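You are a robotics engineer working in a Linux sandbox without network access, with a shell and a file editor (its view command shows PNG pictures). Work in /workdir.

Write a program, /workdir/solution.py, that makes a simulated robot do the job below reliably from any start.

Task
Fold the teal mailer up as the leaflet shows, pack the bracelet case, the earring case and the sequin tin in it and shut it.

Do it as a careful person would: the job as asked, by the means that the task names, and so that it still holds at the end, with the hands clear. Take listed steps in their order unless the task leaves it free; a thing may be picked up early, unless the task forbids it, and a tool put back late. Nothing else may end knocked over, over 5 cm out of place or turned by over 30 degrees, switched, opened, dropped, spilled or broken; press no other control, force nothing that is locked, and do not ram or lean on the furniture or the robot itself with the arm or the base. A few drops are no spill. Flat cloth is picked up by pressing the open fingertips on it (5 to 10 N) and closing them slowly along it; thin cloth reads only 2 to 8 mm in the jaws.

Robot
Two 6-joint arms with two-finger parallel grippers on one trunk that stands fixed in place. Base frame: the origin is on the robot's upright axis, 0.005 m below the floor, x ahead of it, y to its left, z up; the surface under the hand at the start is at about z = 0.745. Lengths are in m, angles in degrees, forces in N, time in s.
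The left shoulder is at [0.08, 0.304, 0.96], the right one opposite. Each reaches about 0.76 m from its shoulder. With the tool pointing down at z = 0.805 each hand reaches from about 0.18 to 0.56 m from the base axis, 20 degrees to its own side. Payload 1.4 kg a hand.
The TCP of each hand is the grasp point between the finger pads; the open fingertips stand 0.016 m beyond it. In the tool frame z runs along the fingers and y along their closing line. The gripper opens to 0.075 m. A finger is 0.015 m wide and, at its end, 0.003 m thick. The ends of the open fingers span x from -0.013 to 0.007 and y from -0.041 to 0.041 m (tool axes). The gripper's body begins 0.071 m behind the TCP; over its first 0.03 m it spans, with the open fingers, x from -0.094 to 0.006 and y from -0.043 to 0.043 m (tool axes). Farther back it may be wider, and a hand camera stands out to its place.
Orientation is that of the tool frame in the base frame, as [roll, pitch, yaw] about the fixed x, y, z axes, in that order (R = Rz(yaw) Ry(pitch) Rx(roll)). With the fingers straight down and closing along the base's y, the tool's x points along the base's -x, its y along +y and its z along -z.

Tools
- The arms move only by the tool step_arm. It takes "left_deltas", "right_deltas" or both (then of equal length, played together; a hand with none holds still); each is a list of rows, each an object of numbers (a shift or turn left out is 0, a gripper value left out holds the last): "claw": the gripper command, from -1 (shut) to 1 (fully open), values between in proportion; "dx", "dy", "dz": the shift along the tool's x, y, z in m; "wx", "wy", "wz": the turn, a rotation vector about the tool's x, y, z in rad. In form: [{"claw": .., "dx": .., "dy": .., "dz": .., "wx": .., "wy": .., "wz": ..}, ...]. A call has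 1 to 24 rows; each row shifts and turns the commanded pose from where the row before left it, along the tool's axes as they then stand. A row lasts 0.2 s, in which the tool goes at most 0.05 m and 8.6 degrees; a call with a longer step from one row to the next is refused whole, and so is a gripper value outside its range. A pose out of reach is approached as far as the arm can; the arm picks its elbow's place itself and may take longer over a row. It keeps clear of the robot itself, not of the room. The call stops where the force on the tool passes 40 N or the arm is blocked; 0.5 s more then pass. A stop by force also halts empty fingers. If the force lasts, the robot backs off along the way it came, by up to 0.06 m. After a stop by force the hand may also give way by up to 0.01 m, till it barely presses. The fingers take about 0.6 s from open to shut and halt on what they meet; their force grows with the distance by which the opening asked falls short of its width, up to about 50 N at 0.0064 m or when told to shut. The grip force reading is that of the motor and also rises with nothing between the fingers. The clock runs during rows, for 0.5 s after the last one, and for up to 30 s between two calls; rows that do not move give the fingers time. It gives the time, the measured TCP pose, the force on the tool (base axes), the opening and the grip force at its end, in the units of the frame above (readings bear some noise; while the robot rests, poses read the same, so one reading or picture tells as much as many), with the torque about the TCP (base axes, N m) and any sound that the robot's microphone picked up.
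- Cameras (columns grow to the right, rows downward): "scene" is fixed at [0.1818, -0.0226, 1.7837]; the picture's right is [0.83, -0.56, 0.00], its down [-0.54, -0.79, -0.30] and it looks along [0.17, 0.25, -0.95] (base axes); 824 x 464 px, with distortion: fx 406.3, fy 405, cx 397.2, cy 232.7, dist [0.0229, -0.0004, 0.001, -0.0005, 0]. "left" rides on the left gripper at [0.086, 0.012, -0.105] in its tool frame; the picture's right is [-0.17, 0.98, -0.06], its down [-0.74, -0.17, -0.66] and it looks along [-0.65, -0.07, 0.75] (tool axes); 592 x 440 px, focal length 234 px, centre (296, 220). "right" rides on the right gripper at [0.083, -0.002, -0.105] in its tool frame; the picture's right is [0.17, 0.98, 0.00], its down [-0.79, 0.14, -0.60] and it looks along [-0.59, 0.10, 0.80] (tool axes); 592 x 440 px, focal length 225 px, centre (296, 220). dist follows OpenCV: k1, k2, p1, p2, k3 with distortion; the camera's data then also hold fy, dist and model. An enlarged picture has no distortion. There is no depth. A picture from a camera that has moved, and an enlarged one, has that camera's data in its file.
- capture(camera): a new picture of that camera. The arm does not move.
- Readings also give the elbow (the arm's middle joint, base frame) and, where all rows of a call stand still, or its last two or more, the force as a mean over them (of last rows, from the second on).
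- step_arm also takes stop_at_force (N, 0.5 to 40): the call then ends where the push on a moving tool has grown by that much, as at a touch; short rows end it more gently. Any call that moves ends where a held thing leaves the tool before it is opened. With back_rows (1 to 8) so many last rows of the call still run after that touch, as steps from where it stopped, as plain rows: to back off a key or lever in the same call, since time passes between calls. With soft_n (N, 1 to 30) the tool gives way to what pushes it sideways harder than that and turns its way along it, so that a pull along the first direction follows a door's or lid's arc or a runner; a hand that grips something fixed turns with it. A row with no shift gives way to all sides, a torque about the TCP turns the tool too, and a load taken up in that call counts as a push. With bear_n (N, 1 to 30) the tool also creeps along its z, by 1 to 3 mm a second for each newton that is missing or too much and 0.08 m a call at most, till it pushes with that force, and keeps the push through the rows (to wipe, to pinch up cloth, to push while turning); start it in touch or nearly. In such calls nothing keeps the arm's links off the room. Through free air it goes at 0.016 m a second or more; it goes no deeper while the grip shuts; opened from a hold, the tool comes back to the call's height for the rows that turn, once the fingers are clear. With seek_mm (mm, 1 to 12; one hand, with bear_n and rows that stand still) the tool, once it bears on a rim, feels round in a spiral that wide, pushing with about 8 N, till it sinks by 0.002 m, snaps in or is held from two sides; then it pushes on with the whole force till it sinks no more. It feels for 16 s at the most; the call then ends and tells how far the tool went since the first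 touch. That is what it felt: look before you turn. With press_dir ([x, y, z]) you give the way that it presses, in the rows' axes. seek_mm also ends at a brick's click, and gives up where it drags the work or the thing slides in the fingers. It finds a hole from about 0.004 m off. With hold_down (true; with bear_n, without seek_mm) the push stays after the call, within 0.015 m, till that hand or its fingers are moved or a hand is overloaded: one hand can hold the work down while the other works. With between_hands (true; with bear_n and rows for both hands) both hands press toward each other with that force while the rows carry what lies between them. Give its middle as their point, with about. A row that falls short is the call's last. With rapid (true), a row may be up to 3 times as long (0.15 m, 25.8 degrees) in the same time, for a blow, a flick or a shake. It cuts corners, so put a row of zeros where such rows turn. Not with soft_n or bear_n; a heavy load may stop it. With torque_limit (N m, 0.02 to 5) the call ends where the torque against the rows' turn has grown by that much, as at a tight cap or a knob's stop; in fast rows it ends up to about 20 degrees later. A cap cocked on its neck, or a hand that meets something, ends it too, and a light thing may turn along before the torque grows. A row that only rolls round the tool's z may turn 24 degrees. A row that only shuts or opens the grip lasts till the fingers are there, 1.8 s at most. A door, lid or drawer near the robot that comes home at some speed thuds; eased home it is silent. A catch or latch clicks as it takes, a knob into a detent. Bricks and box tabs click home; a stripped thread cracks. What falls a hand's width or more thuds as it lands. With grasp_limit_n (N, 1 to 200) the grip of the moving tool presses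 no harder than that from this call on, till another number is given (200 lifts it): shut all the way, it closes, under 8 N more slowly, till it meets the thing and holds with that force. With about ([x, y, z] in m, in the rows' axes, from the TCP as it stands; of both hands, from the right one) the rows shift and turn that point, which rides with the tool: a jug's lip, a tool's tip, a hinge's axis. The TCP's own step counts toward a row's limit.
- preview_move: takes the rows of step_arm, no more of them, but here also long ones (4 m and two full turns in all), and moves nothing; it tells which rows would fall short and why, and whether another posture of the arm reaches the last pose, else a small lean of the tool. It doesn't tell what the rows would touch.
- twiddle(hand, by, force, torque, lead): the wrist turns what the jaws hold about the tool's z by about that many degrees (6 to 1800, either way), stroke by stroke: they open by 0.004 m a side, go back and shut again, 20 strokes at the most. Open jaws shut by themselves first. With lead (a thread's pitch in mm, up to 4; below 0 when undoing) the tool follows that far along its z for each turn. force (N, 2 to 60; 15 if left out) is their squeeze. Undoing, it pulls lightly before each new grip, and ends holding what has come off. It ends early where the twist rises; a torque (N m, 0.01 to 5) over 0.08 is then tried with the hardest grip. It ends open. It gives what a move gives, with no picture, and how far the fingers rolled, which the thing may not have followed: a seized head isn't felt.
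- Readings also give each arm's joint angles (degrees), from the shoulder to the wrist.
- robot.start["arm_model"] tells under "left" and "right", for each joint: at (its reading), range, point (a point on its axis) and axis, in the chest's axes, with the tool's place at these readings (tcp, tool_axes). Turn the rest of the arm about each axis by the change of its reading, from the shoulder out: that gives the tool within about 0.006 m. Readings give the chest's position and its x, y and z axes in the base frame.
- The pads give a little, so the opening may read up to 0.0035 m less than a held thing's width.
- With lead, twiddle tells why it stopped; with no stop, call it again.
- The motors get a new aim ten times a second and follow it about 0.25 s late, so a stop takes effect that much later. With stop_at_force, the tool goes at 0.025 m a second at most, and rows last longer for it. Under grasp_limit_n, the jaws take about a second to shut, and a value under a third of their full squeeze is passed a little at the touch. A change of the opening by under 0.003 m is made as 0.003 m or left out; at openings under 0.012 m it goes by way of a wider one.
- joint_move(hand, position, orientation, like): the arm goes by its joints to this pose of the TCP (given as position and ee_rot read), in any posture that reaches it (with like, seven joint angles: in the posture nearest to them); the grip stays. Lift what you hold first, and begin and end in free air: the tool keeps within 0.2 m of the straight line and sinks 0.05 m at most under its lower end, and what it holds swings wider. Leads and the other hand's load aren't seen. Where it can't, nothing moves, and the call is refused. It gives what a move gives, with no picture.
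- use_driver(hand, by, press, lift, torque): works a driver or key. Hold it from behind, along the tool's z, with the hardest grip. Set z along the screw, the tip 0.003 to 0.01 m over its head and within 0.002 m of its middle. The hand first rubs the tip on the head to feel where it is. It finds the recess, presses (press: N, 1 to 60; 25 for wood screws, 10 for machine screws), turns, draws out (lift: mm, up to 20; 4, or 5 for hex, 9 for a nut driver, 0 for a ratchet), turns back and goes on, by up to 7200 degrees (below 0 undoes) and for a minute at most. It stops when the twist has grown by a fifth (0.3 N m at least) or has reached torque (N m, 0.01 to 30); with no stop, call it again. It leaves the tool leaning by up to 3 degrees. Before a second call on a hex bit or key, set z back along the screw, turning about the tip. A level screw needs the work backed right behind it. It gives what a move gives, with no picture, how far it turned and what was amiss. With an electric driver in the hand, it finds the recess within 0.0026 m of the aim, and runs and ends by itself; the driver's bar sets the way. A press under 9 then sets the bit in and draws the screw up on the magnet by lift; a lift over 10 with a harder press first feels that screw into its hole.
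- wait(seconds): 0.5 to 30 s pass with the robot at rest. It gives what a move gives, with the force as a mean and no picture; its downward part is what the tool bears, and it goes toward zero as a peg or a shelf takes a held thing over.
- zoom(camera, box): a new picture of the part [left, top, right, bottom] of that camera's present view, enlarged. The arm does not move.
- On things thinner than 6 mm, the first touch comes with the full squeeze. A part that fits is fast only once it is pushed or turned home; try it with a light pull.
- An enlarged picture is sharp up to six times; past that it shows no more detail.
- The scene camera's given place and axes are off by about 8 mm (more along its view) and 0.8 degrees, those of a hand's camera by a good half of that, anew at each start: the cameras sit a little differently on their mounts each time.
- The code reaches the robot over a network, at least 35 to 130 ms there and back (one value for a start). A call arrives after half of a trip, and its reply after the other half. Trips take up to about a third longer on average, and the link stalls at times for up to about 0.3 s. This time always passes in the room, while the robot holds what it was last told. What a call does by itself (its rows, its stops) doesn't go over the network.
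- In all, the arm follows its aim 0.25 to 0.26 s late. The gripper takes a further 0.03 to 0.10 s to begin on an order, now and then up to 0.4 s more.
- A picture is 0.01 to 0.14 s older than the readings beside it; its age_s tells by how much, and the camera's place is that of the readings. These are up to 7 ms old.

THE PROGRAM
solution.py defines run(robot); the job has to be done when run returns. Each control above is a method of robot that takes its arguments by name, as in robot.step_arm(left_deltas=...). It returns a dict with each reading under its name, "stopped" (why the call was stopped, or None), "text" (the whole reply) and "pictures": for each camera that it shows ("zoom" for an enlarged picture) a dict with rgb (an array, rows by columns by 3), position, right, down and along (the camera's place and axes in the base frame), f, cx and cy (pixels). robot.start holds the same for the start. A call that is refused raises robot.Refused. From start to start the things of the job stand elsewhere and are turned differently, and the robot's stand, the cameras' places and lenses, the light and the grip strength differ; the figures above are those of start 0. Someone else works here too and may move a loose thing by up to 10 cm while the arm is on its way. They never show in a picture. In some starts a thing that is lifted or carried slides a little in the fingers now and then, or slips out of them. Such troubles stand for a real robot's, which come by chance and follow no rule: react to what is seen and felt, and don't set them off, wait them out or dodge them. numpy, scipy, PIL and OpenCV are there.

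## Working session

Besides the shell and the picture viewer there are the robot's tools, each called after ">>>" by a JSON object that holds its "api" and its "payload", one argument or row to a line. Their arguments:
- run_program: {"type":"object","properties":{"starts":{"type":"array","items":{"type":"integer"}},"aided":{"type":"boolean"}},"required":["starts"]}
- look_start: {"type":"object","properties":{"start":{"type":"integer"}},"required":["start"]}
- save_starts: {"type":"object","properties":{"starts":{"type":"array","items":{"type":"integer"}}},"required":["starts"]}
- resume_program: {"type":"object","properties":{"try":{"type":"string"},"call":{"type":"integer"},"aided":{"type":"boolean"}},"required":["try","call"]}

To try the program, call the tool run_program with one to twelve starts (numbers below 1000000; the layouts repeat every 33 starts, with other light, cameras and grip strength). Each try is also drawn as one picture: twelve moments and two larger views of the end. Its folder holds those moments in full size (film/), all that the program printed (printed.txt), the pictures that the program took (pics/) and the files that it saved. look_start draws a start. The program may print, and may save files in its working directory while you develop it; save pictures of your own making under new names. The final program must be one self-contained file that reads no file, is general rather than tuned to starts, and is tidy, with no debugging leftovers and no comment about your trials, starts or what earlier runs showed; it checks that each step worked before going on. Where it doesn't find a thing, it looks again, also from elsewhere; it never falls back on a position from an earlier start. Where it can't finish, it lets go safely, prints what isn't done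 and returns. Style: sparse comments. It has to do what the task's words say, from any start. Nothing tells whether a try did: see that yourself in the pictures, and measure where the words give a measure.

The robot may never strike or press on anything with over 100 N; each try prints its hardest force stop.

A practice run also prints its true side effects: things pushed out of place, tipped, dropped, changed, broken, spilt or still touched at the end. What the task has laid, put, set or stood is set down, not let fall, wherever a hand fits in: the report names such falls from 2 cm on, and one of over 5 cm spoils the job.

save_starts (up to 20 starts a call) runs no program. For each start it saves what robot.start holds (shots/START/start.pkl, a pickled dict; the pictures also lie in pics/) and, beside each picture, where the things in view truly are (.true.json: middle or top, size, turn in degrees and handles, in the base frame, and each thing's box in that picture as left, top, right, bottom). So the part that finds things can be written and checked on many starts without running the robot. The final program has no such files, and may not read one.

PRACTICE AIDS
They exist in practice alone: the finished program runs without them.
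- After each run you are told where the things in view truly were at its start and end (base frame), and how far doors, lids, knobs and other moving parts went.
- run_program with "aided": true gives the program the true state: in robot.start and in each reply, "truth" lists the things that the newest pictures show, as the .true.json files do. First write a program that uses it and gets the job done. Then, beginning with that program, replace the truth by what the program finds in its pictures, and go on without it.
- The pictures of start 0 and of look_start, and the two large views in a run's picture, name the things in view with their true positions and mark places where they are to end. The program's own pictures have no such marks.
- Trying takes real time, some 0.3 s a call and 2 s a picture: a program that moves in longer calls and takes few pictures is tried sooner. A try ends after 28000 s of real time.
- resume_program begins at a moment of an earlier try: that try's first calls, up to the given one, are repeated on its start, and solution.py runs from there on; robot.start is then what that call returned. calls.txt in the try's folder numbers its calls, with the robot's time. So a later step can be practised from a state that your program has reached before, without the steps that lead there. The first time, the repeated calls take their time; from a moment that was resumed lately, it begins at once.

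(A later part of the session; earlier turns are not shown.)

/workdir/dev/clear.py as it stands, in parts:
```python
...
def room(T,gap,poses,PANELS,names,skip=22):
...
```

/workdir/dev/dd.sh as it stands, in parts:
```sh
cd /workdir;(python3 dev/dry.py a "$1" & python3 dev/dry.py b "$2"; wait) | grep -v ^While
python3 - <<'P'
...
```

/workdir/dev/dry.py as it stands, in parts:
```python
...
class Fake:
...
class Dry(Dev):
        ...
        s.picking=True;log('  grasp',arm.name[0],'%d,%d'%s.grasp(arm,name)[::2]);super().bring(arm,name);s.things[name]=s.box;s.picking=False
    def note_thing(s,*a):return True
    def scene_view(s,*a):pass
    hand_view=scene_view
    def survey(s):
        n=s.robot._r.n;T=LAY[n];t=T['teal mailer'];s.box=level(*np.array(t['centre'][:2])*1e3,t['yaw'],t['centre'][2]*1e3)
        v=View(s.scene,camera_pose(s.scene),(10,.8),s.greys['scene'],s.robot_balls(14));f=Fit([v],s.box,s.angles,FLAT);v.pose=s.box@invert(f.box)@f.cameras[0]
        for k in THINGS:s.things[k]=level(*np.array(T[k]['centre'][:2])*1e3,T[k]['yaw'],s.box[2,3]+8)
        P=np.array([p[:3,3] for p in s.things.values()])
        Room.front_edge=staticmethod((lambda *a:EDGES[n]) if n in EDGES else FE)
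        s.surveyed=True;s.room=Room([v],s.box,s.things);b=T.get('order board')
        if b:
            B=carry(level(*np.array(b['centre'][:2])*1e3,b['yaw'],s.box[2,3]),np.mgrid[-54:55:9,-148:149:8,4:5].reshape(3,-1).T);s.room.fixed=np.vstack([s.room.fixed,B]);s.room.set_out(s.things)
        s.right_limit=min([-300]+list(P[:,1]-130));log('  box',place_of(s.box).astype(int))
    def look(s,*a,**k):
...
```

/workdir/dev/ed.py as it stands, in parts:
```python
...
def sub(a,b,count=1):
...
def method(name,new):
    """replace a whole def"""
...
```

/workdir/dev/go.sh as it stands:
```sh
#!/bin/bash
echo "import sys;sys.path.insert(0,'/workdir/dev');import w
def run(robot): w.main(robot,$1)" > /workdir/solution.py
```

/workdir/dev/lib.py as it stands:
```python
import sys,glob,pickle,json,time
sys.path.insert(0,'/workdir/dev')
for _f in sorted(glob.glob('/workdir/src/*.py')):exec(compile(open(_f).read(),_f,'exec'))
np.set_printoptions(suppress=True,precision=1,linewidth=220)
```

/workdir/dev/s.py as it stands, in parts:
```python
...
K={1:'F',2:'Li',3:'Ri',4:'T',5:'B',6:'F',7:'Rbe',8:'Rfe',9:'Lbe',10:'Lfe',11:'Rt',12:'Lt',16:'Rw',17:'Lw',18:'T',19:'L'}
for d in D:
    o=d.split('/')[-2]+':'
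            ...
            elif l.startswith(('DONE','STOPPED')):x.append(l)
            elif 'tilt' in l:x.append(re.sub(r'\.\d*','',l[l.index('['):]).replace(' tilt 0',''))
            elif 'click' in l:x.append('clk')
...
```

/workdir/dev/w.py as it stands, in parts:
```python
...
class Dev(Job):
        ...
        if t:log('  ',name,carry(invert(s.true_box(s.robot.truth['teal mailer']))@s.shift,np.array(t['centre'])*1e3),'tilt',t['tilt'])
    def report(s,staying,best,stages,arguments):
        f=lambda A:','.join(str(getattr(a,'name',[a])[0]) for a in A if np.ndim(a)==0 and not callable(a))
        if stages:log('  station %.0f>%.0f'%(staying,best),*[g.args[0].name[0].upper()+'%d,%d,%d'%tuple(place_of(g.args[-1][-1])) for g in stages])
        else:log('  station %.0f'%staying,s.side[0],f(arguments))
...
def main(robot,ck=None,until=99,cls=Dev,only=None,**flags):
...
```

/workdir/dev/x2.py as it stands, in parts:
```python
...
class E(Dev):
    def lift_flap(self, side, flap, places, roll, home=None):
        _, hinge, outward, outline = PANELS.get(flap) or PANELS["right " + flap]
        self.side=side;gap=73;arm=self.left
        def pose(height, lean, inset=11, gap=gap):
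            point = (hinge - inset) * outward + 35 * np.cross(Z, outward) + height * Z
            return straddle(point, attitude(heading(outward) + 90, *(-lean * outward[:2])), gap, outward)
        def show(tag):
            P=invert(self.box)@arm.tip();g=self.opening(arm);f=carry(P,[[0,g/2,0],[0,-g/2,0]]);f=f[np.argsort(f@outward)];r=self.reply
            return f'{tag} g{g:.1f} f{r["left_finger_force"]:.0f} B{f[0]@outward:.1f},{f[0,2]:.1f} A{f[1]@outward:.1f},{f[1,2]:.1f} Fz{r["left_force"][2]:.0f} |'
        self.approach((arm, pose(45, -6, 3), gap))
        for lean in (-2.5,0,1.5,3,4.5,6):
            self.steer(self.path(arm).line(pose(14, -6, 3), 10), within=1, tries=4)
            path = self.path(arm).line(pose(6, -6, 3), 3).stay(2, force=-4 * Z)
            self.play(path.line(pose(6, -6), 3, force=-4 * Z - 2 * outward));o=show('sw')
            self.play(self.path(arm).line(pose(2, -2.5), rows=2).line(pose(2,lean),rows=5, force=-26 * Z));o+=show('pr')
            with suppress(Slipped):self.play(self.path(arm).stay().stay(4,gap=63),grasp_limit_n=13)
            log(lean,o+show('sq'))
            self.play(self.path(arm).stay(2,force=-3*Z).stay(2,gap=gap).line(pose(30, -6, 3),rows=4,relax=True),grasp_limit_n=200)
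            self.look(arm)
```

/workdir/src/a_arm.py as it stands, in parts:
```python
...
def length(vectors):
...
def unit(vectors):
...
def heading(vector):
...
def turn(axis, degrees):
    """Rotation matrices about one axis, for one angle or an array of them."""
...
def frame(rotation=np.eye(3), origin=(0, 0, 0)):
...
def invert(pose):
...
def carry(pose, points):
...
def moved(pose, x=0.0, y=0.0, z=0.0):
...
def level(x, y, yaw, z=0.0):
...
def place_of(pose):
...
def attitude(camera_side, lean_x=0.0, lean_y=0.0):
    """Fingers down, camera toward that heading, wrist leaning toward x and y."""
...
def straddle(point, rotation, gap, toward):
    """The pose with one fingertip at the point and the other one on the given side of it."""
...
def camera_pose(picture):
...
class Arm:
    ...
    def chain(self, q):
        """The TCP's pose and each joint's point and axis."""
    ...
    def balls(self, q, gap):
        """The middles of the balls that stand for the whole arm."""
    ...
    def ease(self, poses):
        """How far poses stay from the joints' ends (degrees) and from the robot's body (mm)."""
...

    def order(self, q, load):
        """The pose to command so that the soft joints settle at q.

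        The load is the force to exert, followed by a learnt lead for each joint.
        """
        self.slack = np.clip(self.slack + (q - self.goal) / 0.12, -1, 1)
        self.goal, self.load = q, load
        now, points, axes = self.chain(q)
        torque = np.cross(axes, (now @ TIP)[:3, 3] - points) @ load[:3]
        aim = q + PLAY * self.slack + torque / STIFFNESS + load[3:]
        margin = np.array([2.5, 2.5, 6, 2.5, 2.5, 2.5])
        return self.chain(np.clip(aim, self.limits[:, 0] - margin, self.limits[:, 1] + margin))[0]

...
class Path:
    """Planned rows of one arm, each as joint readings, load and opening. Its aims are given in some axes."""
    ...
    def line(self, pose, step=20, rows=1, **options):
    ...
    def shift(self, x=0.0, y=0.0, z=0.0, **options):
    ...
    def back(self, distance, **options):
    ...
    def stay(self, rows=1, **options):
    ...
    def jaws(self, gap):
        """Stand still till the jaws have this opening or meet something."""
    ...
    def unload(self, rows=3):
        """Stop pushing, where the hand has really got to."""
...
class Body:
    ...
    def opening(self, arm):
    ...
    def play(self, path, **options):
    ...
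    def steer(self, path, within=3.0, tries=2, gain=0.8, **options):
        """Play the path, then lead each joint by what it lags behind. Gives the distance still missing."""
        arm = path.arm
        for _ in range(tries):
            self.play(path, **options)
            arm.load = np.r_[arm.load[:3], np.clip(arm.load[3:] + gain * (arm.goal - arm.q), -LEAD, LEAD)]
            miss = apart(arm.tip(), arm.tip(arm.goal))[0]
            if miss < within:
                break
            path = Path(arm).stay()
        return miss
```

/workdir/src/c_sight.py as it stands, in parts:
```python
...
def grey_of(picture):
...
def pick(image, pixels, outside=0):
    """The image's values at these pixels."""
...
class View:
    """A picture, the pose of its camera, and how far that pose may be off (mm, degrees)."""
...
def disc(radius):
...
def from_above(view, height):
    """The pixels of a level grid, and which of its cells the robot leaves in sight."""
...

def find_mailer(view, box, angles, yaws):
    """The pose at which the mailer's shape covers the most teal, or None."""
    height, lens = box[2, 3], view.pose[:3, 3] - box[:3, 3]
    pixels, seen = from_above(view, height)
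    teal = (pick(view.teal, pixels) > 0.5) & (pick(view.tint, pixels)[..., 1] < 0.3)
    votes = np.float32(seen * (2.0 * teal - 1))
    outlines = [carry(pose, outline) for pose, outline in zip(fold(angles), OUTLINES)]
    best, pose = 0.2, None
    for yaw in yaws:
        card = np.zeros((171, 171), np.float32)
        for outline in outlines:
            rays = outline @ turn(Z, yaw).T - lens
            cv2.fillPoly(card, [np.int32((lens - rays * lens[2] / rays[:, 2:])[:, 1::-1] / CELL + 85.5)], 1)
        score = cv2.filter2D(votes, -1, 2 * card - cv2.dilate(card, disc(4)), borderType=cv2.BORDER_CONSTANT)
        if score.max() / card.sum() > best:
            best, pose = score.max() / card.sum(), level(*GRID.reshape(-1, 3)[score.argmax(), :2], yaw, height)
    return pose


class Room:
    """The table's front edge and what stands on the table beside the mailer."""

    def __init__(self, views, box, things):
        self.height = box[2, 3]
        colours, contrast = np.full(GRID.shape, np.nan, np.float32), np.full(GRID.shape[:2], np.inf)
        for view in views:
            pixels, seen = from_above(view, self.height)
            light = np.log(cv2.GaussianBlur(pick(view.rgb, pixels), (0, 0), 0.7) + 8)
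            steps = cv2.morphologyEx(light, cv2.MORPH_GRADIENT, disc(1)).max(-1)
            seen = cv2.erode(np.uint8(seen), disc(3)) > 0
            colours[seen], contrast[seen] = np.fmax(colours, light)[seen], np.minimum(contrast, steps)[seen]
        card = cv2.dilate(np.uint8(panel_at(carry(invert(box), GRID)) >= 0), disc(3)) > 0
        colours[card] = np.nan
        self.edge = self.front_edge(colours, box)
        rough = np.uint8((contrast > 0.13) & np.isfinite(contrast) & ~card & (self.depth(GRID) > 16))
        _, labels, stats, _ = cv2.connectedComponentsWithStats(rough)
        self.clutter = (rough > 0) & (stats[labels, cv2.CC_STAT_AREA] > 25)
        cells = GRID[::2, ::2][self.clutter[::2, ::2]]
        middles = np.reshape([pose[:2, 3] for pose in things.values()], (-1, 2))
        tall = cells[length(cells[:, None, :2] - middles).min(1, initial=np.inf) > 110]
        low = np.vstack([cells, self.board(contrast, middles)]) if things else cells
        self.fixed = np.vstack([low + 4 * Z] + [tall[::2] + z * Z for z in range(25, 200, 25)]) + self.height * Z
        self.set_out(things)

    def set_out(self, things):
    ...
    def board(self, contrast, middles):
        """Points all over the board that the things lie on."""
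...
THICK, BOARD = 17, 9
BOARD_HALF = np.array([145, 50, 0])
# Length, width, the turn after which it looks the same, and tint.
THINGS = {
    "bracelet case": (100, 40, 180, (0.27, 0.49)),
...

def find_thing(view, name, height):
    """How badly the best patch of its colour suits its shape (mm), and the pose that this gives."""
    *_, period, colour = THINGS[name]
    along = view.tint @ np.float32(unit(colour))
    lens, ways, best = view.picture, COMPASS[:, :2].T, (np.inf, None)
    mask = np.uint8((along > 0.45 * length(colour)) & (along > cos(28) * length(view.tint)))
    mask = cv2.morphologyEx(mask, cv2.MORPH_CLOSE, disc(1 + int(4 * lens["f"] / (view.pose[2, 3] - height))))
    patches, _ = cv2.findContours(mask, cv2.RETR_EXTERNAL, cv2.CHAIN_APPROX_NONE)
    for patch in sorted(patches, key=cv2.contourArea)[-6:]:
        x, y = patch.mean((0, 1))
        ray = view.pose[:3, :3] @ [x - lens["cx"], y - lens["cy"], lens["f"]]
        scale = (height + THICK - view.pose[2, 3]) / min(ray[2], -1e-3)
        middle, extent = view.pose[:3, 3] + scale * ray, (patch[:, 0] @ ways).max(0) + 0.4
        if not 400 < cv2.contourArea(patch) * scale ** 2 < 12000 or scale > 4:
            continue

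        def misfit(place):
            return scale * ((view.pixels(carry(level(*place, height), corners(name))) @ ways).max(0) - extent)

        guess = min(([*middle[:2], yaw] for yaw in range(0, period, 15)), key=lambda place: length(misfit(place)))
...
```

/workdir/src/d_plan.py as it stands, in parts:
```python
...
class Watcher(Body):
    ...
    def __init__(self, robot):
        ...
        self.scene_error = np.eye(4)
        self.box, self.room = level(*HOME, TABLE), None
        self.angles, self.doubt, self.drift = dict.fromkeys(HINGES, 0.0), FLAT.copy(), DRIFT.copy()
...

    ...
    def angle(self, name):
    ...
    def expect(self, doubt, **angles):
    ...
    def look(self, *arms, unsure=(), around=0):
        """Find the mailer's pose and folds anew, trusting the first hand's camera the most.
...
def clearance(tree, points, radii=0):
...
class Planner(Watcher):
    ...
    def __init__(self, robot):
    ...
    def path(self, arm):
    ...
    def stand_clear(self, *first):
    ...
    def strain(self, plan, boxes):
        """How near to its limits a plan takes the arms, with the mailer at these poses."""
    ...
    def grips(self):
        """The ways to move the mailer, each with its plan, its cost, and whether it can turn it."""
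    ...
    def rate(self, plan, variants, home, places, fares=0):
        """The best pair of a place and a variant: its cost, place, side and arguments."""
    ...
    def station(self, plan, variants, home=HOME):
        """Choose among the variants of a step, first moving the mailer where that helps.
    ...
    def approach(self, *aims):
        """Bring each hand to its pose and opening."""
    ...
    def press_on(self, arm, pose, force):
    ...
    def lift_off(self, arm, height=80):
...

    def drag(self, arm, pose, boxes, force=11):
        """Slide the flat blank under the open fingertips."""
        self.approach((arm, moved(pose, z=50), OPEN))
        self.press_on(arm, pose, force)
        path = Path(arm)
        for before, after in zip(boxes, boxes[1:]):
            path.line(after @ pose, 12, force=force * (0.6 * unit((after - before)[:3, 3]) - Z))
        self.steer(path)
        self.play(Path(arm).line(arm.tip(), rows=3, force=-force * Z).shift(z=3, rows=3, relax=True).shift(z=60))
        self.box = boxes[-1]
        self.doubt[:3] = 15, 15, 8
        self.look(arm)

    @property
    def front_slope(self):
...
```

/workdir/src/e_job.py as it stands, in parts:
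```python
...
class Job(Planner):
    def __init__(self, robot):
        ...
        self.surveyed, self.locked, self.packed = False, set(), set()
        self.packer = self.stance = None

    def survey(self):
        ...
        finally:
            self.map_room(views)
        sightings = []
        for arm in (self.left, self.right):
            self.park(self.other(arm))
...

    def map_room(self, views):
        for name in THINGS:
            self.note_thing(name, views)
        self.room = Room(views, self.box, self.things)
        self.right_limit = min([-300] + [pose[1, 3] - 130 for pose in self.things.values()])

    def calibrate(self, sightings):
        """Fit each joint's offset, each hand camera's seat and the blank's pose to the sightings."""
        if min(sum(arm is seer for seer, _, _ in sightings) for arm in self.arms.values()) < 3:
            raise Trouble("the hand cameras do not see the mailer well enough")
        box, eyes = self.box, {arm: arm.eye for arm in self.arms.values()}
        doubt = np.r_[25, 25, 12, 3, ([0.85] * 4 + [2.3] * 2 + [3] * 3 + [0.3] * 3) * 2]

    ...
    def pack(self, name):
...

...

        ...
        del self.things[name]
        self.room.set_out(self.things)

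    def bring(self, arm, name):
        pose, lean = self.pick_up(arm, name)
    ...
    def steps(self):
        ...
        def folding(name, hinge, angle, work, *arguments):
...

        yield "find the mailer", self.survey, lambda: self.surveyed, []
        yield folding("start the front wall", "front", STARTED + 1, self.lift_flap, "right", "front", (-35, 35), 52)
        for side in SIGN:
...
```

>>> {"api": "resume_program", "payload": {
  "try": "097_start5",
  "call": 30,
  "aided": true
}}

```text
start 5: the program ran to its end; ended at 133 s after 57 calls; force stops 0; side effects: none; picture: runs/098_start5/film.png
truly, at the start (base frame, m): teal mailer middle [0.438, 0.118, 0.737], turned -114.0 degrees; bracelet case middle [0.47, -0.264, 0.753], turned 171.0 degrees; teal mailer inside top [0.442, 0.116, 0.739], turned -114.0 degrees; earring case middle [0.352, -0.247, 0.753], turned -33.0 degrees; sequin tin middle [0.288, -0.221, 0.753], turned 109.0 degrees; order board middle [0.381, -0.24, 0.74], turned -98.0 degrees; teal mailer right front ear middle [0.304, 0.044, 0.737], turned to -0.0 degrees (shut 90.0, open 0.0); teal mailer right inner wall middle [0.356, -0.064, 0.737], turned to 0.0 degrees (shut 90.0, open 0.0); teal mailer front wall middle [0.353, 0.156, 0.737], turned to 0.0 degrees (shut 90.0, open 0.0); teal mailer right outer wall middle [0.384, -0.001, 0.737], turned to 0.0 degrees (shut 90.0, open 0.0); teal mailer right wall top middle [0.37, -0.032, 0.737], turned to 0.0 degrees (shut 90.0, open 0.0); teal mailer right back ear middle [0.471, -0.032, 0.737], turned to 0.0 degrees (shut 90.0, open 0.0); teal mailer left front ear middle [0.405, 0.267, 0.737], turned to -0.0 degrees (shut 90.0, open 0.0);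 teal mailer back wall middle [0.523, 0.079, 0.737], turned to -0.0 degrees (shut 90.0, open 0.0); teal mailer right lid wing middle [0.561, -0.059, 0.737], turned to 0.0 degrees (shut 90.0, open 0.0); teal mailer left outer wall middle [0.492, 0.236, 0.737], turned to 0.0 degrees (shut 90.0, open 0.0)
truly, at the end (base frame, m): teal mailer middle [0.469, 0.104, 0.737], turned -112.0 degrees; bracelet case middle [0.47, -0.264, 0.753], turned 171.0 degrees; teal mailer inside top [0.472, 0.103, 0.739], turned -112.0 degrees; earring case middle [0.352, -0.247, 0.753], turned -33.0 degrees; sequin tin middle [0.288, -0.221, 0.753], turned 109.0 degrees; teal mailer front wall middle [0.383, 0.14, 0.737], turned to 0.0 degrees (shut 90.0, open 0.0); teal mailer right front ear middle [0.337, 0.026, 0.737], turned to 0.4 degrees (shut 90.0, open 0.0); teal mailer right outer wall middle [0.419, -0.016, 0.737], turned to 0.0 degrees (shut 90.0, open 0.0); teal mailer left front ear middle [0.43, 0.252, 0.737], turned to 0.2 degrees (shut 90.0, open 0.0); teal mailer right wall top middle [0.406, -0.048, 0.737], turned to 0.0 degrees (shut 90.0, open 0.0); teal mailer left outer wall middle [0.518, 0.225, 0.737], turned to 0.0 degrees (shut 90.0, open 0.0); teal mailer right inner wall middle [0.393, -0.08, 0.737], turned to 0.0 degrees (shut 90.0, open 0.0); teal mailer back wall middle [0.555, 0.069, 0.737], turned to -0.0 degrees (shut 90.0, open 0.0); teal mailer right back ear middle [0.507, -0.044, 0.737], turned to 0.0 degrees (shut 90.0, open 0.0); teal mailer left wall top middle [0.531, 0.257, 0.737], turned to -0.0 degrees (shut 90.0, open 0.0); teal mailer left back ear middle [0.6, 0.183, 0.737], turned to 0.2 degrees (shut 90.0, open 0.0)
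truly, parts that move: teal mailer right front ear turns from 90 (shut) to 0 (open) degrees: -0 at the start, -0 to 0.4 on the way, 0.4 at the end; teal mailer right inner wall turns from 90 (shut) to 0 (open) degrees: 0 at the start, 0 to 0 on the way, 0 at the end; teal mailer front wall turns from 90 (shut) to 0 (open) degrees: 0 at the start, 0 to 0.7 on the way, 0 at the end; teal mailer right outer wall turns from 90 (shut) to 0 (open) degrees: 0 at the start, 0 to 0.5 on the way, 0 at the end; teal mailer right wall top turns from 90 (shut) to 0 (open) degrees: 0 at the start, 0 to 0 on the way, 0 at the end; teal mailer right back ear turns from 90 (shut) to 0 (open) degrees: 0 at the start, 0 to 0 on the way, 0 at the end; teal mailer left front ear turns from 90 (shut) to 0 (open) degrees: -0 at the start, -0 to 0.2 on the way, 0.2 at the end; teal mailer back wall turns from 90 (shut) to 0 (open) degrees: -0 at the start, -0 to -0 on the way, -0 at the end
```

```bash
cd /workdir && cut -c1-200 runs/098_start5/log.txt
```

```text
[1] start the front wall #30 t=0 real=0
  #33 438,118,737 y-114 |486,0.89 e2,-1,-0
-2.5 sw g74.9 f0 B56.4,4.7 A131.1,-0.5 Fz5 |pr g74.9 f0 B53.7,-2.1 A128.6,-3.3 Fz21 |sq g73.8 f10 B54.3,-2.1 A128.1,-3.3 Fz22 |
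  #43 442,116,737 y-114 F=1 |483,0.89 e2,-1,-0
0 sw g73.1 f1 B58.2,4.3 A131.2,-0.9 Fz4 |pr g72.4 f0 B57.6,-1.8 A129.9,0.6 Fz25 |sq g63.3 f1 B59.5,-2.5 A122.8,-1.1 Fz23 |
  #50 444,115,737 y-114 |461,0.85 e3,-2,-0
1.5 sw g73.1 f0 B43.7,9.0 A116.3,0.6 Fz1 |pr g73.1 f0 B45.8,-2.1 A118.9,-0.6 Fz19 |sq g64.8 f6 B49.3,-1.8 A114.1,-0.4 Fz19 |
  #60 454,111,737 y-114 |480,0.88 e2,-1,0
3 sw g72.8 f0 B58.3,3.9 A131.0,-1.1 Fz8 |pr g72.4 f0 B56.6,-2.7 A128.8,2.4 Fz25 |sq g62.6 f0 B57.1,-2.4 A119.6,1.5 Fz23 |
  #67 457,110,737 y-113 |463,0.86 e2,-1,-1
4.5 sw g72.8 f1 B65.2,3.6 A137.9,-1.1 Fz4 |pr g72.4 f0 B63.0,-2.1 A134.9,6.0 Fz21 |sq g62.6 f0 B63.7,-1.7 A126.0,4.6 Fz22 |
  #77 458,109,737 y-113 |476,0.88 e2,-1,-0
6 sw g72.8 f0 B42.5,10.2 A114.8,1.5 Fz1 |pr g72.4 f0 B46.8,-1.4 A118.9,5.4 Fz17 |sq g63.7 f0 B48.1,-1.8 A111.6,3.5 Fz17 |
  #87 469,104,737 y-112 |478,0.88 e2,-1,-0
STOPPED at 1 start the front wall
```

```bash
cd /workdir && python3 - <<'E'
import json,numpy as np
np.set_printoptions(suppress=True,precision=1,linewidth=200,sign=' ',floatmode='fixed')
for l in list(open('runs/098_start5/joints.txt'))[:22]:
    n,a,fn,goal,q,slack,load,_=json.loads(l)
    print(n,'err',np.subtract(q,goal),'sl',np.int32(np.round(slack)),'lead',np.array(load[3:]),int(load[2]), np.int32(goal) if n in(34,38) else '')
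E
```

```text
31 err [ 0.0  0.1  0.7 -0.8  0.2 -0.1] sl [ 1 -1  1 -1  1  1] lead [ 0.0  0.0  0.0  0.0  0.0  0.0] 0 
34 err [-0.0  0.1  0.2 -0.2  0.2 -0.1] sl [ 1  1  1 -1  1  1] lead [ 0.0  0.0  0.0  0.0  0.0  0.0] 0 [  26   24  130   15   90   90]
35 err [ 0.1  0.1  0.3 -0.3  0.1  0.1] sl [ 1  1  1 -1  1  1] lead [ 0.0 -0.1 -0.2  0.2 -0.2  0.1] 0 
36 err [ 0.1  0.2  0.3 -0.2  0.1  0.2] sl [ 1  1  1 -1  1  1] lead [-0.0 -0.1 -0.5  0.5 -0.2  0.0] 0 
37 err [-0.0  0.1  0.3 -0.1  0.1  0.2] sl [ 1  1  1 -1  1  1] lead [-0.1 -0.3 -0.7  0.7 -0.3 -0.1] 0 
38 err [ 0.0  0.1 -0.5  2.4  0.4  0.0] sl [ 1  1 -1  1  1  1] lead [-0.1 -0.3 -1.0  0.8 -0.4 -0.3] -4 [  26   27  128   14   90   90]
39 err [ 0.1  0.9 -0.7  1.4  0.3 -0.2] sl [ 0  1 -1  1  0  0] lead [-0.1 -0.3 -1.0  0.8 -0.4 -0.3] -26 
40 err [-0.0  0.9 -0.7  1.4  0.3 -0.3] sl [ 0  1 -1  1  0  0] lead [-0.1 -0.3 -1.0  0.8 -0.4 -0.3] -26 
41 err [ 0.1 -0.1  0.7 -0.7  0.2  0.2] sl [ 1 -1  1 -1  1  1] lead [ 0.0  0.0  0.0  0.0  0.0  0.0] 0 
44 err [ 0.0  0.0  0.2 -0.4  0.2  0.3] sl [ 1  1 -1 -1  1  1] lead [ 0.0  0.0  0.0  0.0  0.0  0.0] 0 
45 err [-0.1  0.0 -0.2  2.2  0.3  0.0] sl [ 1  1 -1  1  1  1] lead [-0.0  0.0 -0.2  0.3 -0.1 -0.2] -4 
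46 err [-0.1  0.7 -0.5  1.6  0.1 -0.5] sl [-1  1 -1  1 -1  0] lead [-0.0  0.0 -0.2  0.3 -0.1 -0.2] -26 
47 err [-0.0  0.9 -0.5  0.8  0.1 -0.6] sl [-1  1 -1  1 -1  0] lead [-0.0  0.0 -0.2  0.3 -0.1 -0.2] -26 
48 err [ 0.1  0.4 -0.0  0.1  0.2 -0.0] sl [ 1 -1  1 -1  1  1] lead [ 0.0  0.0  0.0  0.0  0.0  0.0] 0 
51 err [ 0.1  0.1  0.3 -0.4  0.2  0.1] sl [ 1  1  1 -1  1  1] lead [ 0.0  0.0  0.0  0.0  0.0  0.0] 0 
52 err [ 0.1  0.2  0.4 -0.5  0.2  0.1] sl [ 1  1  1 -1  1  1] lead [-0.1 -0.1 -0.3  0.3 -0.2 -0.1] 0 
53 err [ 0.1  0.2  0.4 -0.2  0.2  0.1] sl [ 1  1  1 -1  1  1] lead [-0.2 -0.2 -0.6  0.7 -0.3 -0.1] 0 
54 err [ 0.1  0.2  0.0  0.1  0.2  0.1] sl [ 1  1  1 -1  1  1] lead [-0.2 -0.4 -1.0  0.8 -0.4 -0.2] 0 
55 err [-0.2  0.0 -1.1  0.4  0.7  0.0] sl [ 0  1 -1  1  1  0] lead [-0.3 -0.6 -1.0  0.7 -0.6 -0.2] -4 
56 err [-0.4  1.1 -0.7 -0.7  0.5 -0.1] sl [-1  1 -1  1 -1 -1] lead [-0.3 -0.6 -1.0  0.7 -0.6 -0.2] -26 
57 err [-0.4  1.2 -0.9 -0.6  0.2 -0.3] sl [-1  1 -1  1 -1 -1] lead [-0.3 -0.6 -1.0  0.7 -0.6 -0.2] -26 
58 err [ 0.0 -0.1  0.5 -0.4  0.2  0.1] sl [ 1 -1  1 -1  1  1] lead [ 0.0  0.0  0.0  0.0  0.0  0.0] 0 
```

```bash
cd /workdir && cat > /tmp/j.py <<'E'
import sys,glob;sys.path.insert(0,'/workdir/dev')
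exec(open('/workdir/dev/lib.py').read())
import types
m=types.ModuleType('w');m.__dict__.update(globals());sys.modules['w']=m
np.set_printoptions(suppress=True,precision=2,linewidth=200,sign=' ',floatmode='fixed')
for s in (1,3,5,9,12):
    st=pickle.load(open(f'/workdir/shots/{s}/start.pkl','rb'))
    for name in SIGN:
        arm=Arm(name,st);R=[]
        for f in glob.glob(f'/workdir/runs/*_start{s}/joints.txt'):
            for l in open(f):
                n,a,fn,goal,q,slack,load,v=json.loads(l)
                if a==name and fn=='travel' and not any(load):R.append((goal,q,slack,v))
        if len(R)<8:continue
        g,q,sl,v=np.unique(np.array(R),axis=0).transpose(1,0,2);e=q-g
        _,P,A=arm.chain(q);lev=P[:,5:,:]-P;tq=(A[...,0]*lev[...,1]-A[...,1]*lev[...,0])/300
        o=f'{s} {name[0]} n={len(e)}'
        for j in range(6):
            k=np.abs(sl[:,j])>.9;M=np.c_[sl[k,j],np.ones(k.sum())];c=np.linalg.lstsq(M,e[k,j],rcond=None)[0]
            o+=' | %.2f %.2f ±%.2f'%(*c,(e[k,j]-M@c).std())
        print(o)
E
python3 /tmp/j.py
```

```text
1 l n=39 | -0.04 -0.02 ±0.13 | 0.03 0.11 ±0.23 | 0.09 -0.08 ±0.35 | 0.22 0.19 ±0.29 | 0.05 0.17 ±0.27 | -0.03 -0.03 ±0.21
1 r n=14 | 0.04 0.02 ±0.17 | -0.18 -0.08 ±0.16 | 0.04 0.10 ±0.31 | 0.23 0.13 ±0.16 | 0.11 -0.07 ±0.18 | -0.04 -0.07 ±0.23
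3 l n=14 | 0.13 0.01 ±0.10 | 0.05 -0.36 ±0.30 | -0.18 0.54 ±0.36 | -0.05 0.07 ±0.26 | 0.02 -0.03 ±0.17 | 0.03 0.02 ±0.19
5 l n=62 | 0.06 -0.03 ±0.14 | -0.08 -0.07 ±0.40 | 0.01 0.37 ±0.56 | 0.07 -0.13 ±0.34 | 0.07 0.02 ±0.19 | -0.05 -0.02 ±0.22
5 r n=41 | -0.02 0.04 ±0.15 | -0.09 -0.13 ±0.28 | 0.14 0.14 ±0.48 | -0.03 0.07 ±0.37 | 0.03 0.09 ±0.19 | 0.05 0.01 ±0.21
9 l n=8 | 0.12 -0.03 ±0.14 | -0.21 0.22 ±0.43 | 0.32 -0.40 ±0.38 | 0.15 0.40 ±0.23 | 0.15 0.01 ±0.20 | 0.03 -0.14 ±0.27
9 r n=15 | 0.02 0.02 ±0.20 | 0.03 -0.14 ±0.24 | 0.17 0.16 ±0.34 | 0.11 0.04 ±0.23 | 0.12 0.10 ±0.22 | 0.02 0.08 ±0.25
12 l n=89 | -0.06 0.02 ±0.23 | -0.02 0.31 ±0.43 | 0.11 -0.08 ±0.58 | 0.19 -0.00 ±0.47 | 0.01 0.05 ±0.19 | 0.05 -0.05 ±0.29
12 r n=77 | -0.01 -0.02 ±0.21 | -0.10 0.09 ±0.52 | -0.02 0.08 ±0.79 | 0.06 -0.02 ±0.59 | 0.05 0.04 ±0.21 | -0.06 0.08 ±0.28
```

```bash
cd /workdir && cat > dev/lag.py <<'E'
"""lag.py run fn...: tip lag (base axes) at the end of each call"""
import sys,glob;sys.path.insert(0,'/workdir/dev')
exec(open('/workdir/dev/lib.py').read())
for d in sorted(glob.glob(f'/workdir/runs/{sys.argv[1]}*/')):
    s=int(d.split('start')[1][:-1])%33;st=pickle.load(open(f'/workdir/shots/{s}/start.pkl','rb'));A={n:Arm(n,st) for n in SIGN};o=[]
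    for l in open(d+'joints.txt'):
        n,a,fn,goal,q,slack,load,v=json.loads(l)
        if fn in sys.argv[2:]:p=A[a].tip(np.array(q))[:3,3];o.append(f'#{n}{a[0]} %d,%d(%d,%d,%d)'%(*p[:2],*np.round(p-A[a].tip(np.array(goal))[:3,3])))
    print(s,' '.join(o))
E
python3 dev/lag.py 097 drag press_on tow | cut -c1-900
```

```text
1 #34l 363,256(-2,1,-3) #35l 365,335(-2,8,-2) #36l 364,335(-2,8,-2) #37l 364,335(0,0,0) #43l 363,304(-3,1,-2) #44l 363,346(-3,4,-3) #45l 363,346(-3,4,-2) #46l 364,346(1,0,0) #88l 413,324(-2,0,-3) #89l 396,362(-5,3,-3) #90l 396,362(-5,4,-3) #91l 397,364(1,1,-1) #109l 419,352(-3,4,-3) #110l 372,460(-7,7,-2) #111l 372,460(-6,6,-2) #112l 371,459(-2,0,-1)
5 #50l 496,230(-3,0,-5) #51l 468,355(-4,12,-4) #52l 468,354(-4,11,-3) #53l 466,354(-2,0,-1) #129l 396,112(5,3,11) #130l 394,111(2,2,5) #153r 350,115(4,6,7) #154r 349,113(2,4,5) #164r 354,178(2,1,3) #215r 416,41(6,7,9) #216r 417,40(7,6,7) #227l 431,263(-6,0,-4)
```

```bash
cd /workdir && python3 - <<'E'
import sys;sys.path.insert(0,'dev')
from ed import *
sub('''            arm.load = np.r_[arm.load[:3], np.clip(arm.load[3:] + gain * (arm.goal - arm.q), -LEAD, LEAD)]
''','''            arm.load = np.r_[arm.load[:3], np.clip(arm.load[3:] + gain * (arm.goal - arm.q), -LEAD, LEAD)]
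            arm.take_up(arm.goal - arm.q)
''')
sub('''        self.slack = np.clip(self.slack + (q - self.goal) / 0.12, -1, 1)
''','''        self.take_up(q - self.goal)
''')
sub('''    def order(self, q, load):''','''    def take_up(self, motion):
        """Note against which side of its friction each joint has to be driven."""
        self.slack = np.clip(self.slack + motion / 0.12, -1, 1)

    def order(self, q, load):''')
method('lift_flap','''    def lift_flap(self, side, flap, places, roll, home=None):
        """Start a flat flap: press down inside its hinge and outside its edge, squeeze, and roll inward."""
        _, hinge, outward, outline = PANELS.get(flap) or PANELS["right " + flap]
        self.side = side
        before = self.angle(flap)
        width = (max(np.array(outline) @ outward[:2]) - hinge) * cos(before)
        wide = min(width + 14, OPEN)

        def pose(camera, along, height, lean, gap=width + 6):
            point = (hinge - 7) * outward + along * np.cross(Z, outward) + height * Z
            return straddle(point, attitude(heading(outward) + camera, *(-lean * outward[:2])), gap, outward)

        def plan(arm, camera, along, roll):
            return {arm: [pose(camera, along, *key) for key in ((2, -4), (45, -4), (2, roll))]}

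        variants = [(short / 2, side, arm, camera, along, roll - short)
                    for arm, camera, along, short in product(self.arms.values(), (90, -90), places, (0, 7, 14))]
        arm, camera, along, roll = self.station(plan, variants, home or place_of(self.box))
        pose = partial(pose, camera, along)
        self.approach((arm, pose(45, -4, wide), wide))
        self.steer(self.path(arm).line(pose(12, -4, wide), 10), within=1.5, tries=3)
        self.play(self.path(arm).line(pose(2, -4, wide), 3).stay().stay(4, force=-25 * Z))
        with suppress(Slipped):
            for lean in np.arange(-4, 2.5, 1.2):
                self.play(self.path(arm).line(pose(2, lean, wide)).jaws(width - 2).stay(), grasp_limit_n=13)
                self.report_grip(arm, lean, width)
                if self.opening(arm) > width + 1.5:
                    break
                self.play(self.path(arm).jaws(wide))
            path = self.path(arm).line(pose(2, lean + 4), rows=8).line(pose(2, 8), rows=2)
            for lean in np.linspace(8, roll, 7)[1:]:
                path.line(pose(2, lean), 30)
            path.stay(2).line(pose(2, roll - 18), rows=3)
            self.play(path.line(pose(2, roll - 18, OPEN), rows=2, gap=OPEN, force=-8 * Z))
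        self.play(self.path(arm).line(pose(10, 0, OPEN), rows=5, gap=OPEN, relax=True).shift(z=55), grasp_limit_n=200)
        self.expect(12, **{flap: max(before, 15)})
        self.look(arm)
''')
sub('''    def report(s,staying''','''    def report_grip(s,arm,lean,width):
        P=invert(s.axes)@arm.tip();log('   probe %.1f: +%.1f f%.0f dz%.1f Fz%.0f'%(lean,s.opening(arm)-width,s.reply[arm.name+'_finger_force'],abs(P[2,1])*70,s.reply[arm.name+'_force'][2]))
    def report(s,staying''')
# board
sub('''    def __init__(self, views, box, things):
        self.height''','''    def __init__(self, views, box, board, things):
        self.height''')
sub('''        middles = np.reshape([pose[:2, 3] for pose in things.values()], (-1, 2))
        tall = cells[length(cells[:, None, :2] - middles).min(1, initial=np.inf) > 110]
        low = np.vstack([cells, self.board(contrast, middles)]) if things else cells
        self.fixed = np.vstack([low + 4 * Z] + [tall[::2] + z * Z for z in range(25, 200, 25)]) + self.height * Z
        self.set_out(things)
''','''        cells = cells[np.any(np.abs(carry(invert(board), cells))[:, :2] > BOARD_HALF[:2] + 45, 1)]
        self.fixed = np.vstack([cells + 4 * Z] + [cells[::2] + z * Z for z in range(25, 200, 25)]) + self.height * Z
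        self.set_out(board, things)
''')
method('set_out','''    def set_out(self, board, things):
        rims = [carry(pose, rim(name)) for name, pose in things.items()]
        self.obstacles = cKDTree(np.vstack([self.fixed, carry(board, BOARD_SKIN), *rims]))
''')
method('board','')
sub('''        self.obstacles = cKDTree(np.vstack([self.fixed, carry(board, BOARD_SKIN), *rims]))



''','''        self.obstacles = cKDTree(np.vstack([self.fixed, carry(board, BOARD_SKIN), *rims]))

''')
sub('''            pixels, seen = from_above(view, self.height)
            light = np.log(cv2.GaussianBlur(pick(view.rgb, pixels), (0, 0), 0.7) + 8)
            steps = cv2.morphologyEx(light, cv2.MORPH_GRADIENT, disc(1)).max(-1)
            seen = cv2.erode(np.uint8(seen), disc(3)) > 0
''','''            light, steps, seen = shading(view, self.height)
''')
sub('''def find_mailer(''','''def shading(view, height):
    """The colours of a level grid, how sharply they change, and which cells are in sight."""
    pixels, seen = from_above(view, height)
    light = np.log(cv2.GaussianBlur(pick(view.rgb, pixels), (0, 0), 0.7) + 8)
    return light, cv2.morphologyEx(light, cv2.MORPH_GRADIENT, disc(1)).max(-1), cv2.erode(np.uint8(seen), disc(3)) > 0


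def find_mailer(''')
sub('''BOARD_HALF = np.array([145, 50, 0])
''','''BOARD_HALF = np.array([145, 50, 0])
BOARD_SKIN = np.mgrid[-1:1:31j, -1:1:11j, :1].reshape(3, -1).T * BOARD_HALF
''')
sub('''def find_thing(''','''def find_board(view, things, height):
    """The pose at which the board's outline lies on sharp edges and has these things on it."""
    _, steps, seen = shading(view, height + BOARD / 2)
    votes, best, pose = np.float32(np.where(seen, np.minimum(steps, 0.5), 0.2)), -np.inf, None
    for yaw in range(0, 180, 2):
        outline, beneath = np.zeros((81, 81), np.float32), np.zeros_like(votes)
        ends = (BOARD_HALF * [[1, 1, 0], [1, -1, 0], [-1, -1, 0], [-1, 1, 0]] @ turn(Z, yaw).T)[:, 1::-1] / CELL
        for size, weight in ((1.12, -0.5), (0.99, 1)):
            cv2.polylines(outline, [np.int32(size * ends + 40.5)], True, weight)
        for thing in things.values():
            beneath += cv2.fillPoly(0 * votes, [np.int32(ends + (thing[:3, 3] - GRID[0, 0])[1::-1] / CELL)], 0.1)
        score = cv2.filter2D(votes, -1, outline / np.sum(outline > 0)) + beneath
        if score.max() > best:
            best, pose = score.max(), level(*GRID.reshape(-1, 3)[score.argmax(), :2], yaw, height)
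    return pose


def find_thing(''')
method('map_room','''    def map_room(self, views):
        self.note_board(views)
        self.room = Room(views, self.box, self.board, self.things)
        self.right_limit = min([-300] + [pose[1, 3] - 130 for pose in self.things.values()])

    def note_board(self, views):
        for name in THINGS.keys() - self.packed:
            self.note_thing(name, views)
        self.board = find_board(views[-1], self.things, self.box[2, 3] + 4)
        if self.room:
            self.room.set_out(self.board, self.things)
''')
sub("        self.room.set_out(self.things)\n\n    def bring","        self.room.set_out(self.board, self.things)\n\n    def bring")
sub("self.box, self.room = level(*HOME, TABLE), None","self.box, self.board, self.room = level(*HOME, TABLE), None, None")
E
cat > /tmp/b.py <<'E'
import sys,glob;sys.path.insert(0,'/workdir/dev')
exec(open('/workdir/dev/lib.py').read())
L=pickle.load(open('/workdir/dev/lay.pkl','rb'))
for n in range(33):
    T=L[n];b=T.get('order board');st=pickle.load(open(f'/workdir/shots/{n}/start.pkl','rb'));A=[Arm(k,st) for k in SIGN];p=st['pictures']['scene']
    t=T['teal mailer'];box=level(*np.array(t['centre'][:2])*1e3,t['yaw'],t['centre'][2]*1e3)
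    v=View(p,camera_pose(p),(10,.8),grey_of(p),np.vstack([MOUNTS]+[np.c_[a.balls(a.q,75),RADII+14] for a in A]));f=Fit([v],box,dict.fromkeys(HINGES,0.),FLAT);v.pose=box@invert(f.box)@f.cameras[0]
    th={k:level(*np.array(T[k]['centre'][:2])*1e3,0) for k in THINGS}
    B=find_board(v,th,box[2,3]+4)
    if b:e=place_of(invert(level(*np.array(b['centre'][:2])*1e3,b['yaw']+90))@B);e[2]=(e[2]+90)%180-90;print(n,np.int32(e.round()),end=' ')
E
python3 /tmp/b.py
```

```text
0 [23 23 -9] 1 [40 47  6] 2 [  3 -18 -11] 3 [-10   9  -6] 5 [ 2  4 -4] 6 [  1 -15   9] 7 [-6  0  3] 8 [-12 -18   6] 9 [-9  0 -2] 11 [-1 -2  1] 12 [-10   8  -1] 13 [ 8 -5  1] 14 [-63  51  -2] 15 [4 3 0] 16 [-3  3  0] 19 [ 2 -5  1] 20 [ 1 -7  0] 21 [ 6 -6  3] 22 [-4  5  0] 23 [-3  0  2] 24 [10  1 -2] 25 [2 4 4] 26 [ 1  7 -7] 27 [-14   5  24] 29 [-8 -8  1] 30 [ 9 -6 -1] 31 [ 27 -28  21] 32 [-4  2  0] 
```

```bash
cd /workdir && python3 - <<'E'
import sys;sys.path.insert(0,'dev')
from ed import *
method('find_board','''def find_board(view, things, height):
    """The pose at which the board's outline lies on sharp edges and has these things on it."""
    def outline(margin, middle):
        ends = (BOARD_HALF + margin) * [[1, 1, 0], [1, -1, 0], [-1, -1, 0], [-1, 1, 0]] @ turn(Z, yaw).T
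        return [np.int32((ends + middle)[:, 1::-1] / CELL + 0.5)]

    _, steps, seen = shading(view, height)
    votes, best, pose = np.float32(np.where(seen, np.minimum(steps, 0.4), 0.15)), -np.inf, None
    for yaw in range(0, 180, 2):
        inner, outer = (cv2.polylines(np.zeros((85, 85)), outline(margin, 42 * CELL), True, 1) for margin in (-2, 16))
        score = cv2.filter2D(votes, -1, inner / inner.sum() - 0.5 * outer / outer.sum())
        for thing in things.values():
            score += cv2.fillPoly(0 * votes, outline(-12, thing[:3, 3] - GRID[0, 0]), 0.1)
        if score.max() > best:
            best, pose = score.max(), level(*GRID.reshape(-1, 3)[score.argmax(), :2], yaw, height)
    return pose
''')
E
python3 /tmp/b.py; cat > /tmp/b2.py <<'E'
import sys,glob;sys.path.insert(0,'/workdir/dev')
exec(open('/workdir/dev/lib.py').read())
import types
m=types.ModuleType('w');m.__dict__.update(globals());sys.modules['w']=m
L=pickle.load(open('/workdir/dev/lay.pkl','rb'));print()
for run in sys.argv[1:]:
    d=pickle.load(open(glob.glob(f'/workdir/runs/{run}/survey_*.pkl')[-1],'rb'));n,T,D=pickle.load(open(f'/workdir/runs/{run}/ck01.pkl','rb'))
    V=[]
    for name,p,pose,doubt,grey,balls,_ in d['shots']:
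        if name=='scene' and p.get('dist') is not None:
            p['rgb']=cv2.imdecode(p['rgb'],1);V.append(View(p,D['scene_error']@camera_pose(p),doubt,grey,balls+[0,0,0,14]))
    B=find_board(V[-1],D['things'],D['box'][2,3]+4);b=L[int(run.split('start')[1])%33]['order board']
    e=place_of(invert(D['shift']@level(*np.array(b['centre'][:2])*1e3,b['yaw']+90))@B);e[2]=(e[2]+90)%180-90;print(run,np.int32(e.round()),end=' ')
E
python3 /tmp/b2.py 095_start1 095_start3 095_start5 095_start9
```

```text
0 [ -4  -6 -23] 1 [36 44 -4] 2 [ 3  2 -1] 3 [-5 -3  4] 5 [-1  0 -2] 6 [-2 -7  5] 7 [ 0  6 -1] 8 [-6  2 -2] 9 [-6 -3 -2] 11 [ 2 -5 -1] 12 [-6  4 -1] 13 [ 8 -5 -1] 14 [-50  25 -28] 15 [4 3 2] 16 [3 2 0] 19 [ 2 -1 -3] 20 [-2  1  2] 21 [ 2 -5  1] 22 [-4  1 -2] 23 [ 0  5 -2] 24 [4 3 0] 25 [2 0 2] 26 [ 2  3 -1] 27 [-6 -5 -2] 29 [ 0 -8  3] 30 [7 3 1] 31 [-9  6  5] 32 [4 2 0] 
095_start1 [-4  5 -1] 095_start3 [-2 -1  1] 095_start5 [2 5 2] 095_start9 [0 2 1] 
```

```bash
cd /workdir && python3 - <<'E'
import sys;sys.path.insert(0,'dev')
from ed import *
sub('''    def lift_flap(self, side''','''    def room_to_board(self, shift=0.0):
        """How far the blank would be from the board's own place, after moving so far away from it."""
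        card = carry(self.box, EDGE) + shift * self.board_home[:3, 1]
        return clearance(cKDTree(carry(self.board_home, BOARD_SKIN)), card).min()

    def board_shift(self):
        return carry(invert(self.board_home), self.board[:3, 3])[1]

    def free_blank(self):
        """Draw the blank clear of the board. A board that lies on it comes along, and is pushed back."""
        if self.room_to_board() < 8:
            shift = next(shift for shift in range(0, 600, 5) if self.room_to_board(shift) > 25)
            boxes = frame(origin=np.outer(np.linspace(0, shift, 4), self.board_home[:3, 1])) @ self.box
            min(self.grips(), key=lambda grip: self.strain(grip[1], boxes).max())[0](boxes)
        else:
            self.push_board_back()
        self.stand_clear()
        self.note_board([self.scene_view()])

    def push_board_back(self):
        def keys(camera, lean):
            return [invert(self.box) @ board @ frame(attitude(camera, 0, lean), (0, BOARD_HALF[1] + off, height))
                    for board, off, height in ((self.board, 30, 70), (self.board, 30, -1), (self.board_home, 10, -1))]

        def plan(camera, lean, hold, _):
            return {self.right: keys(camera, lean), self.left: [hold, moved(hold, z=60)]}

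        variants = [(abs(lean) / 5, "right", camera, lean, *hold)
                    for camera, lean, hold in product((90, -90), (0, -10, 10), HOLDS)]
        here = place_of(self.box)
        *_, self.side, (camera, lean, hold, gap) = self.rate(plan, variants, here, here[None])
        above, begin, end = self.box @ keys(camera, lean)
        self.approach((self.right, invert(self.box) @ above, OPEN), (self.left, moved(hold, z=60), gap))
        self.press_on(self.left, hold, 22)
        self.steer(Path(self.right).line(moved(begin, z=12), 12))
        self.steer(Path(self.right).line(begin, 3).stay(2, force=-Z).line(end, 5), tries=3)
        self.play(Path(self.right).unload().shift(*(10 * self.board_home[:3, 1]), rows=2).shift(z=70))
        self.lift_off(self.left, 50)
        self.look(self.left)

    def lift_flap(self, side''')
sub('''        self.map_room(views)
        self.surveyed = True
''','''        self.map_room(views)
        self.board_home, self.surveyed = self.board, True
''')
sub("self.packer = self.stance = None","self.packer = self.stance = self.board_home = None")
sub('''        self.board = find_board(views[-1], self.things, self.box[2, 3] + 4)
''','''        board = find_board(views[-1], self.things, self.box[2, 3] + 4)
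        self.board = board @ level(0, 0, 180 * (carry(invert(board), self.box[:3, 3])[1] < 0))
''')
sub('''        yield folding("start the front wall"''','''        yield "free the blank", self.free_blank, lambda: self.room_to_board() >= 8 and self.board_shift() < 20, []
        yield folding("start the front wall"''')
method('drag','''    def drag(self, arm, pose, boxes, force=11):
        """Slide the flat blank under the open fingertips. They slip on it, and so have to go farther."""
        self.approach((arm, moved(pose, z=50), OPEN))
        self.press_on(arm, pose, force)
        farther = frame(origin=np.outer([0.15, 0.3, 0.45], (boxes[-1] - boxes[0])[:3, 3])) @ boxes[-1]
        route, path = [*boxes, *farther[arm.ease(farther @ pose) > 3]], Path(arm)
        for before, after in zip(route, route[1:]):
            path.line(after @ pose, 12, force=force * (0.5 * unit((after - before)[:3, 3]) - Z))
        self.play(path)
        self.play(Path(arm).line(arm.tip(), rows=3, force=-force * Z).shift(z=3, rows=3, relax=True).shift(z=60))
        self.box = boxes[-1]
        self.doubt[:3] = 15, 15, 8
        self.look(arm, around=40)
''')
t=open('dev/dry.py').read()
a=t.index("        s.surveyed=True;s.room=");b=t.index("        s.right_limit=min")
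t=t[:a]+"""        s.surveyed=True;b=T.get('order board');B=level(*np.array(b['centre'][:2])*1e3,b['yaw']+90,s.box[2,3]+4) if b else find_board(v,s.things,s.box[2,3]+4)
        s.board=s.board_home=B@level(0,0,180*(carry(invert(B),s.box[:3,3])[1]<0));s.room=Room([v],s.box,s.board,s.things)
"""+t[b:]
t=t.replace("    def note_thing(s,*a):return True\n","    def note_thing(s,*a):return True\n    def note_board(s,*a):pass\n")
open('dev/dry.py','w').write(t)
t=open('dev/s.py').read()
t=t.replace("for d in D:","K={k+1:v for k,v in K.items()}\nfor d in D:",1).replace("i>4","i>5").replace("            elif 'tilt' in l","            elif l.startswith('probe'):x.append('p'+l.split()[2])\n            elif 'tilt' in l")
open('dev/s.py','w').write(t)
E
bash dev/go.sh "until=6,STOP=False"; python3 - <<'E'
import sys,os
sys.argv=['x','a','[]'];exec(open('/workdir/dev/dry.py').read())
j=main(Fake(1),cls=Dry,until=2);j.board=moved(j.board,0,80);j.push_board_back();print(open('log.txt').read())
E
```

```text
[0] find the mailer #2 t=0 real=0
  box [364 125 -90]
[1] free the blank #2 t=0 real=1
DONE #8 t=0 real=1
```

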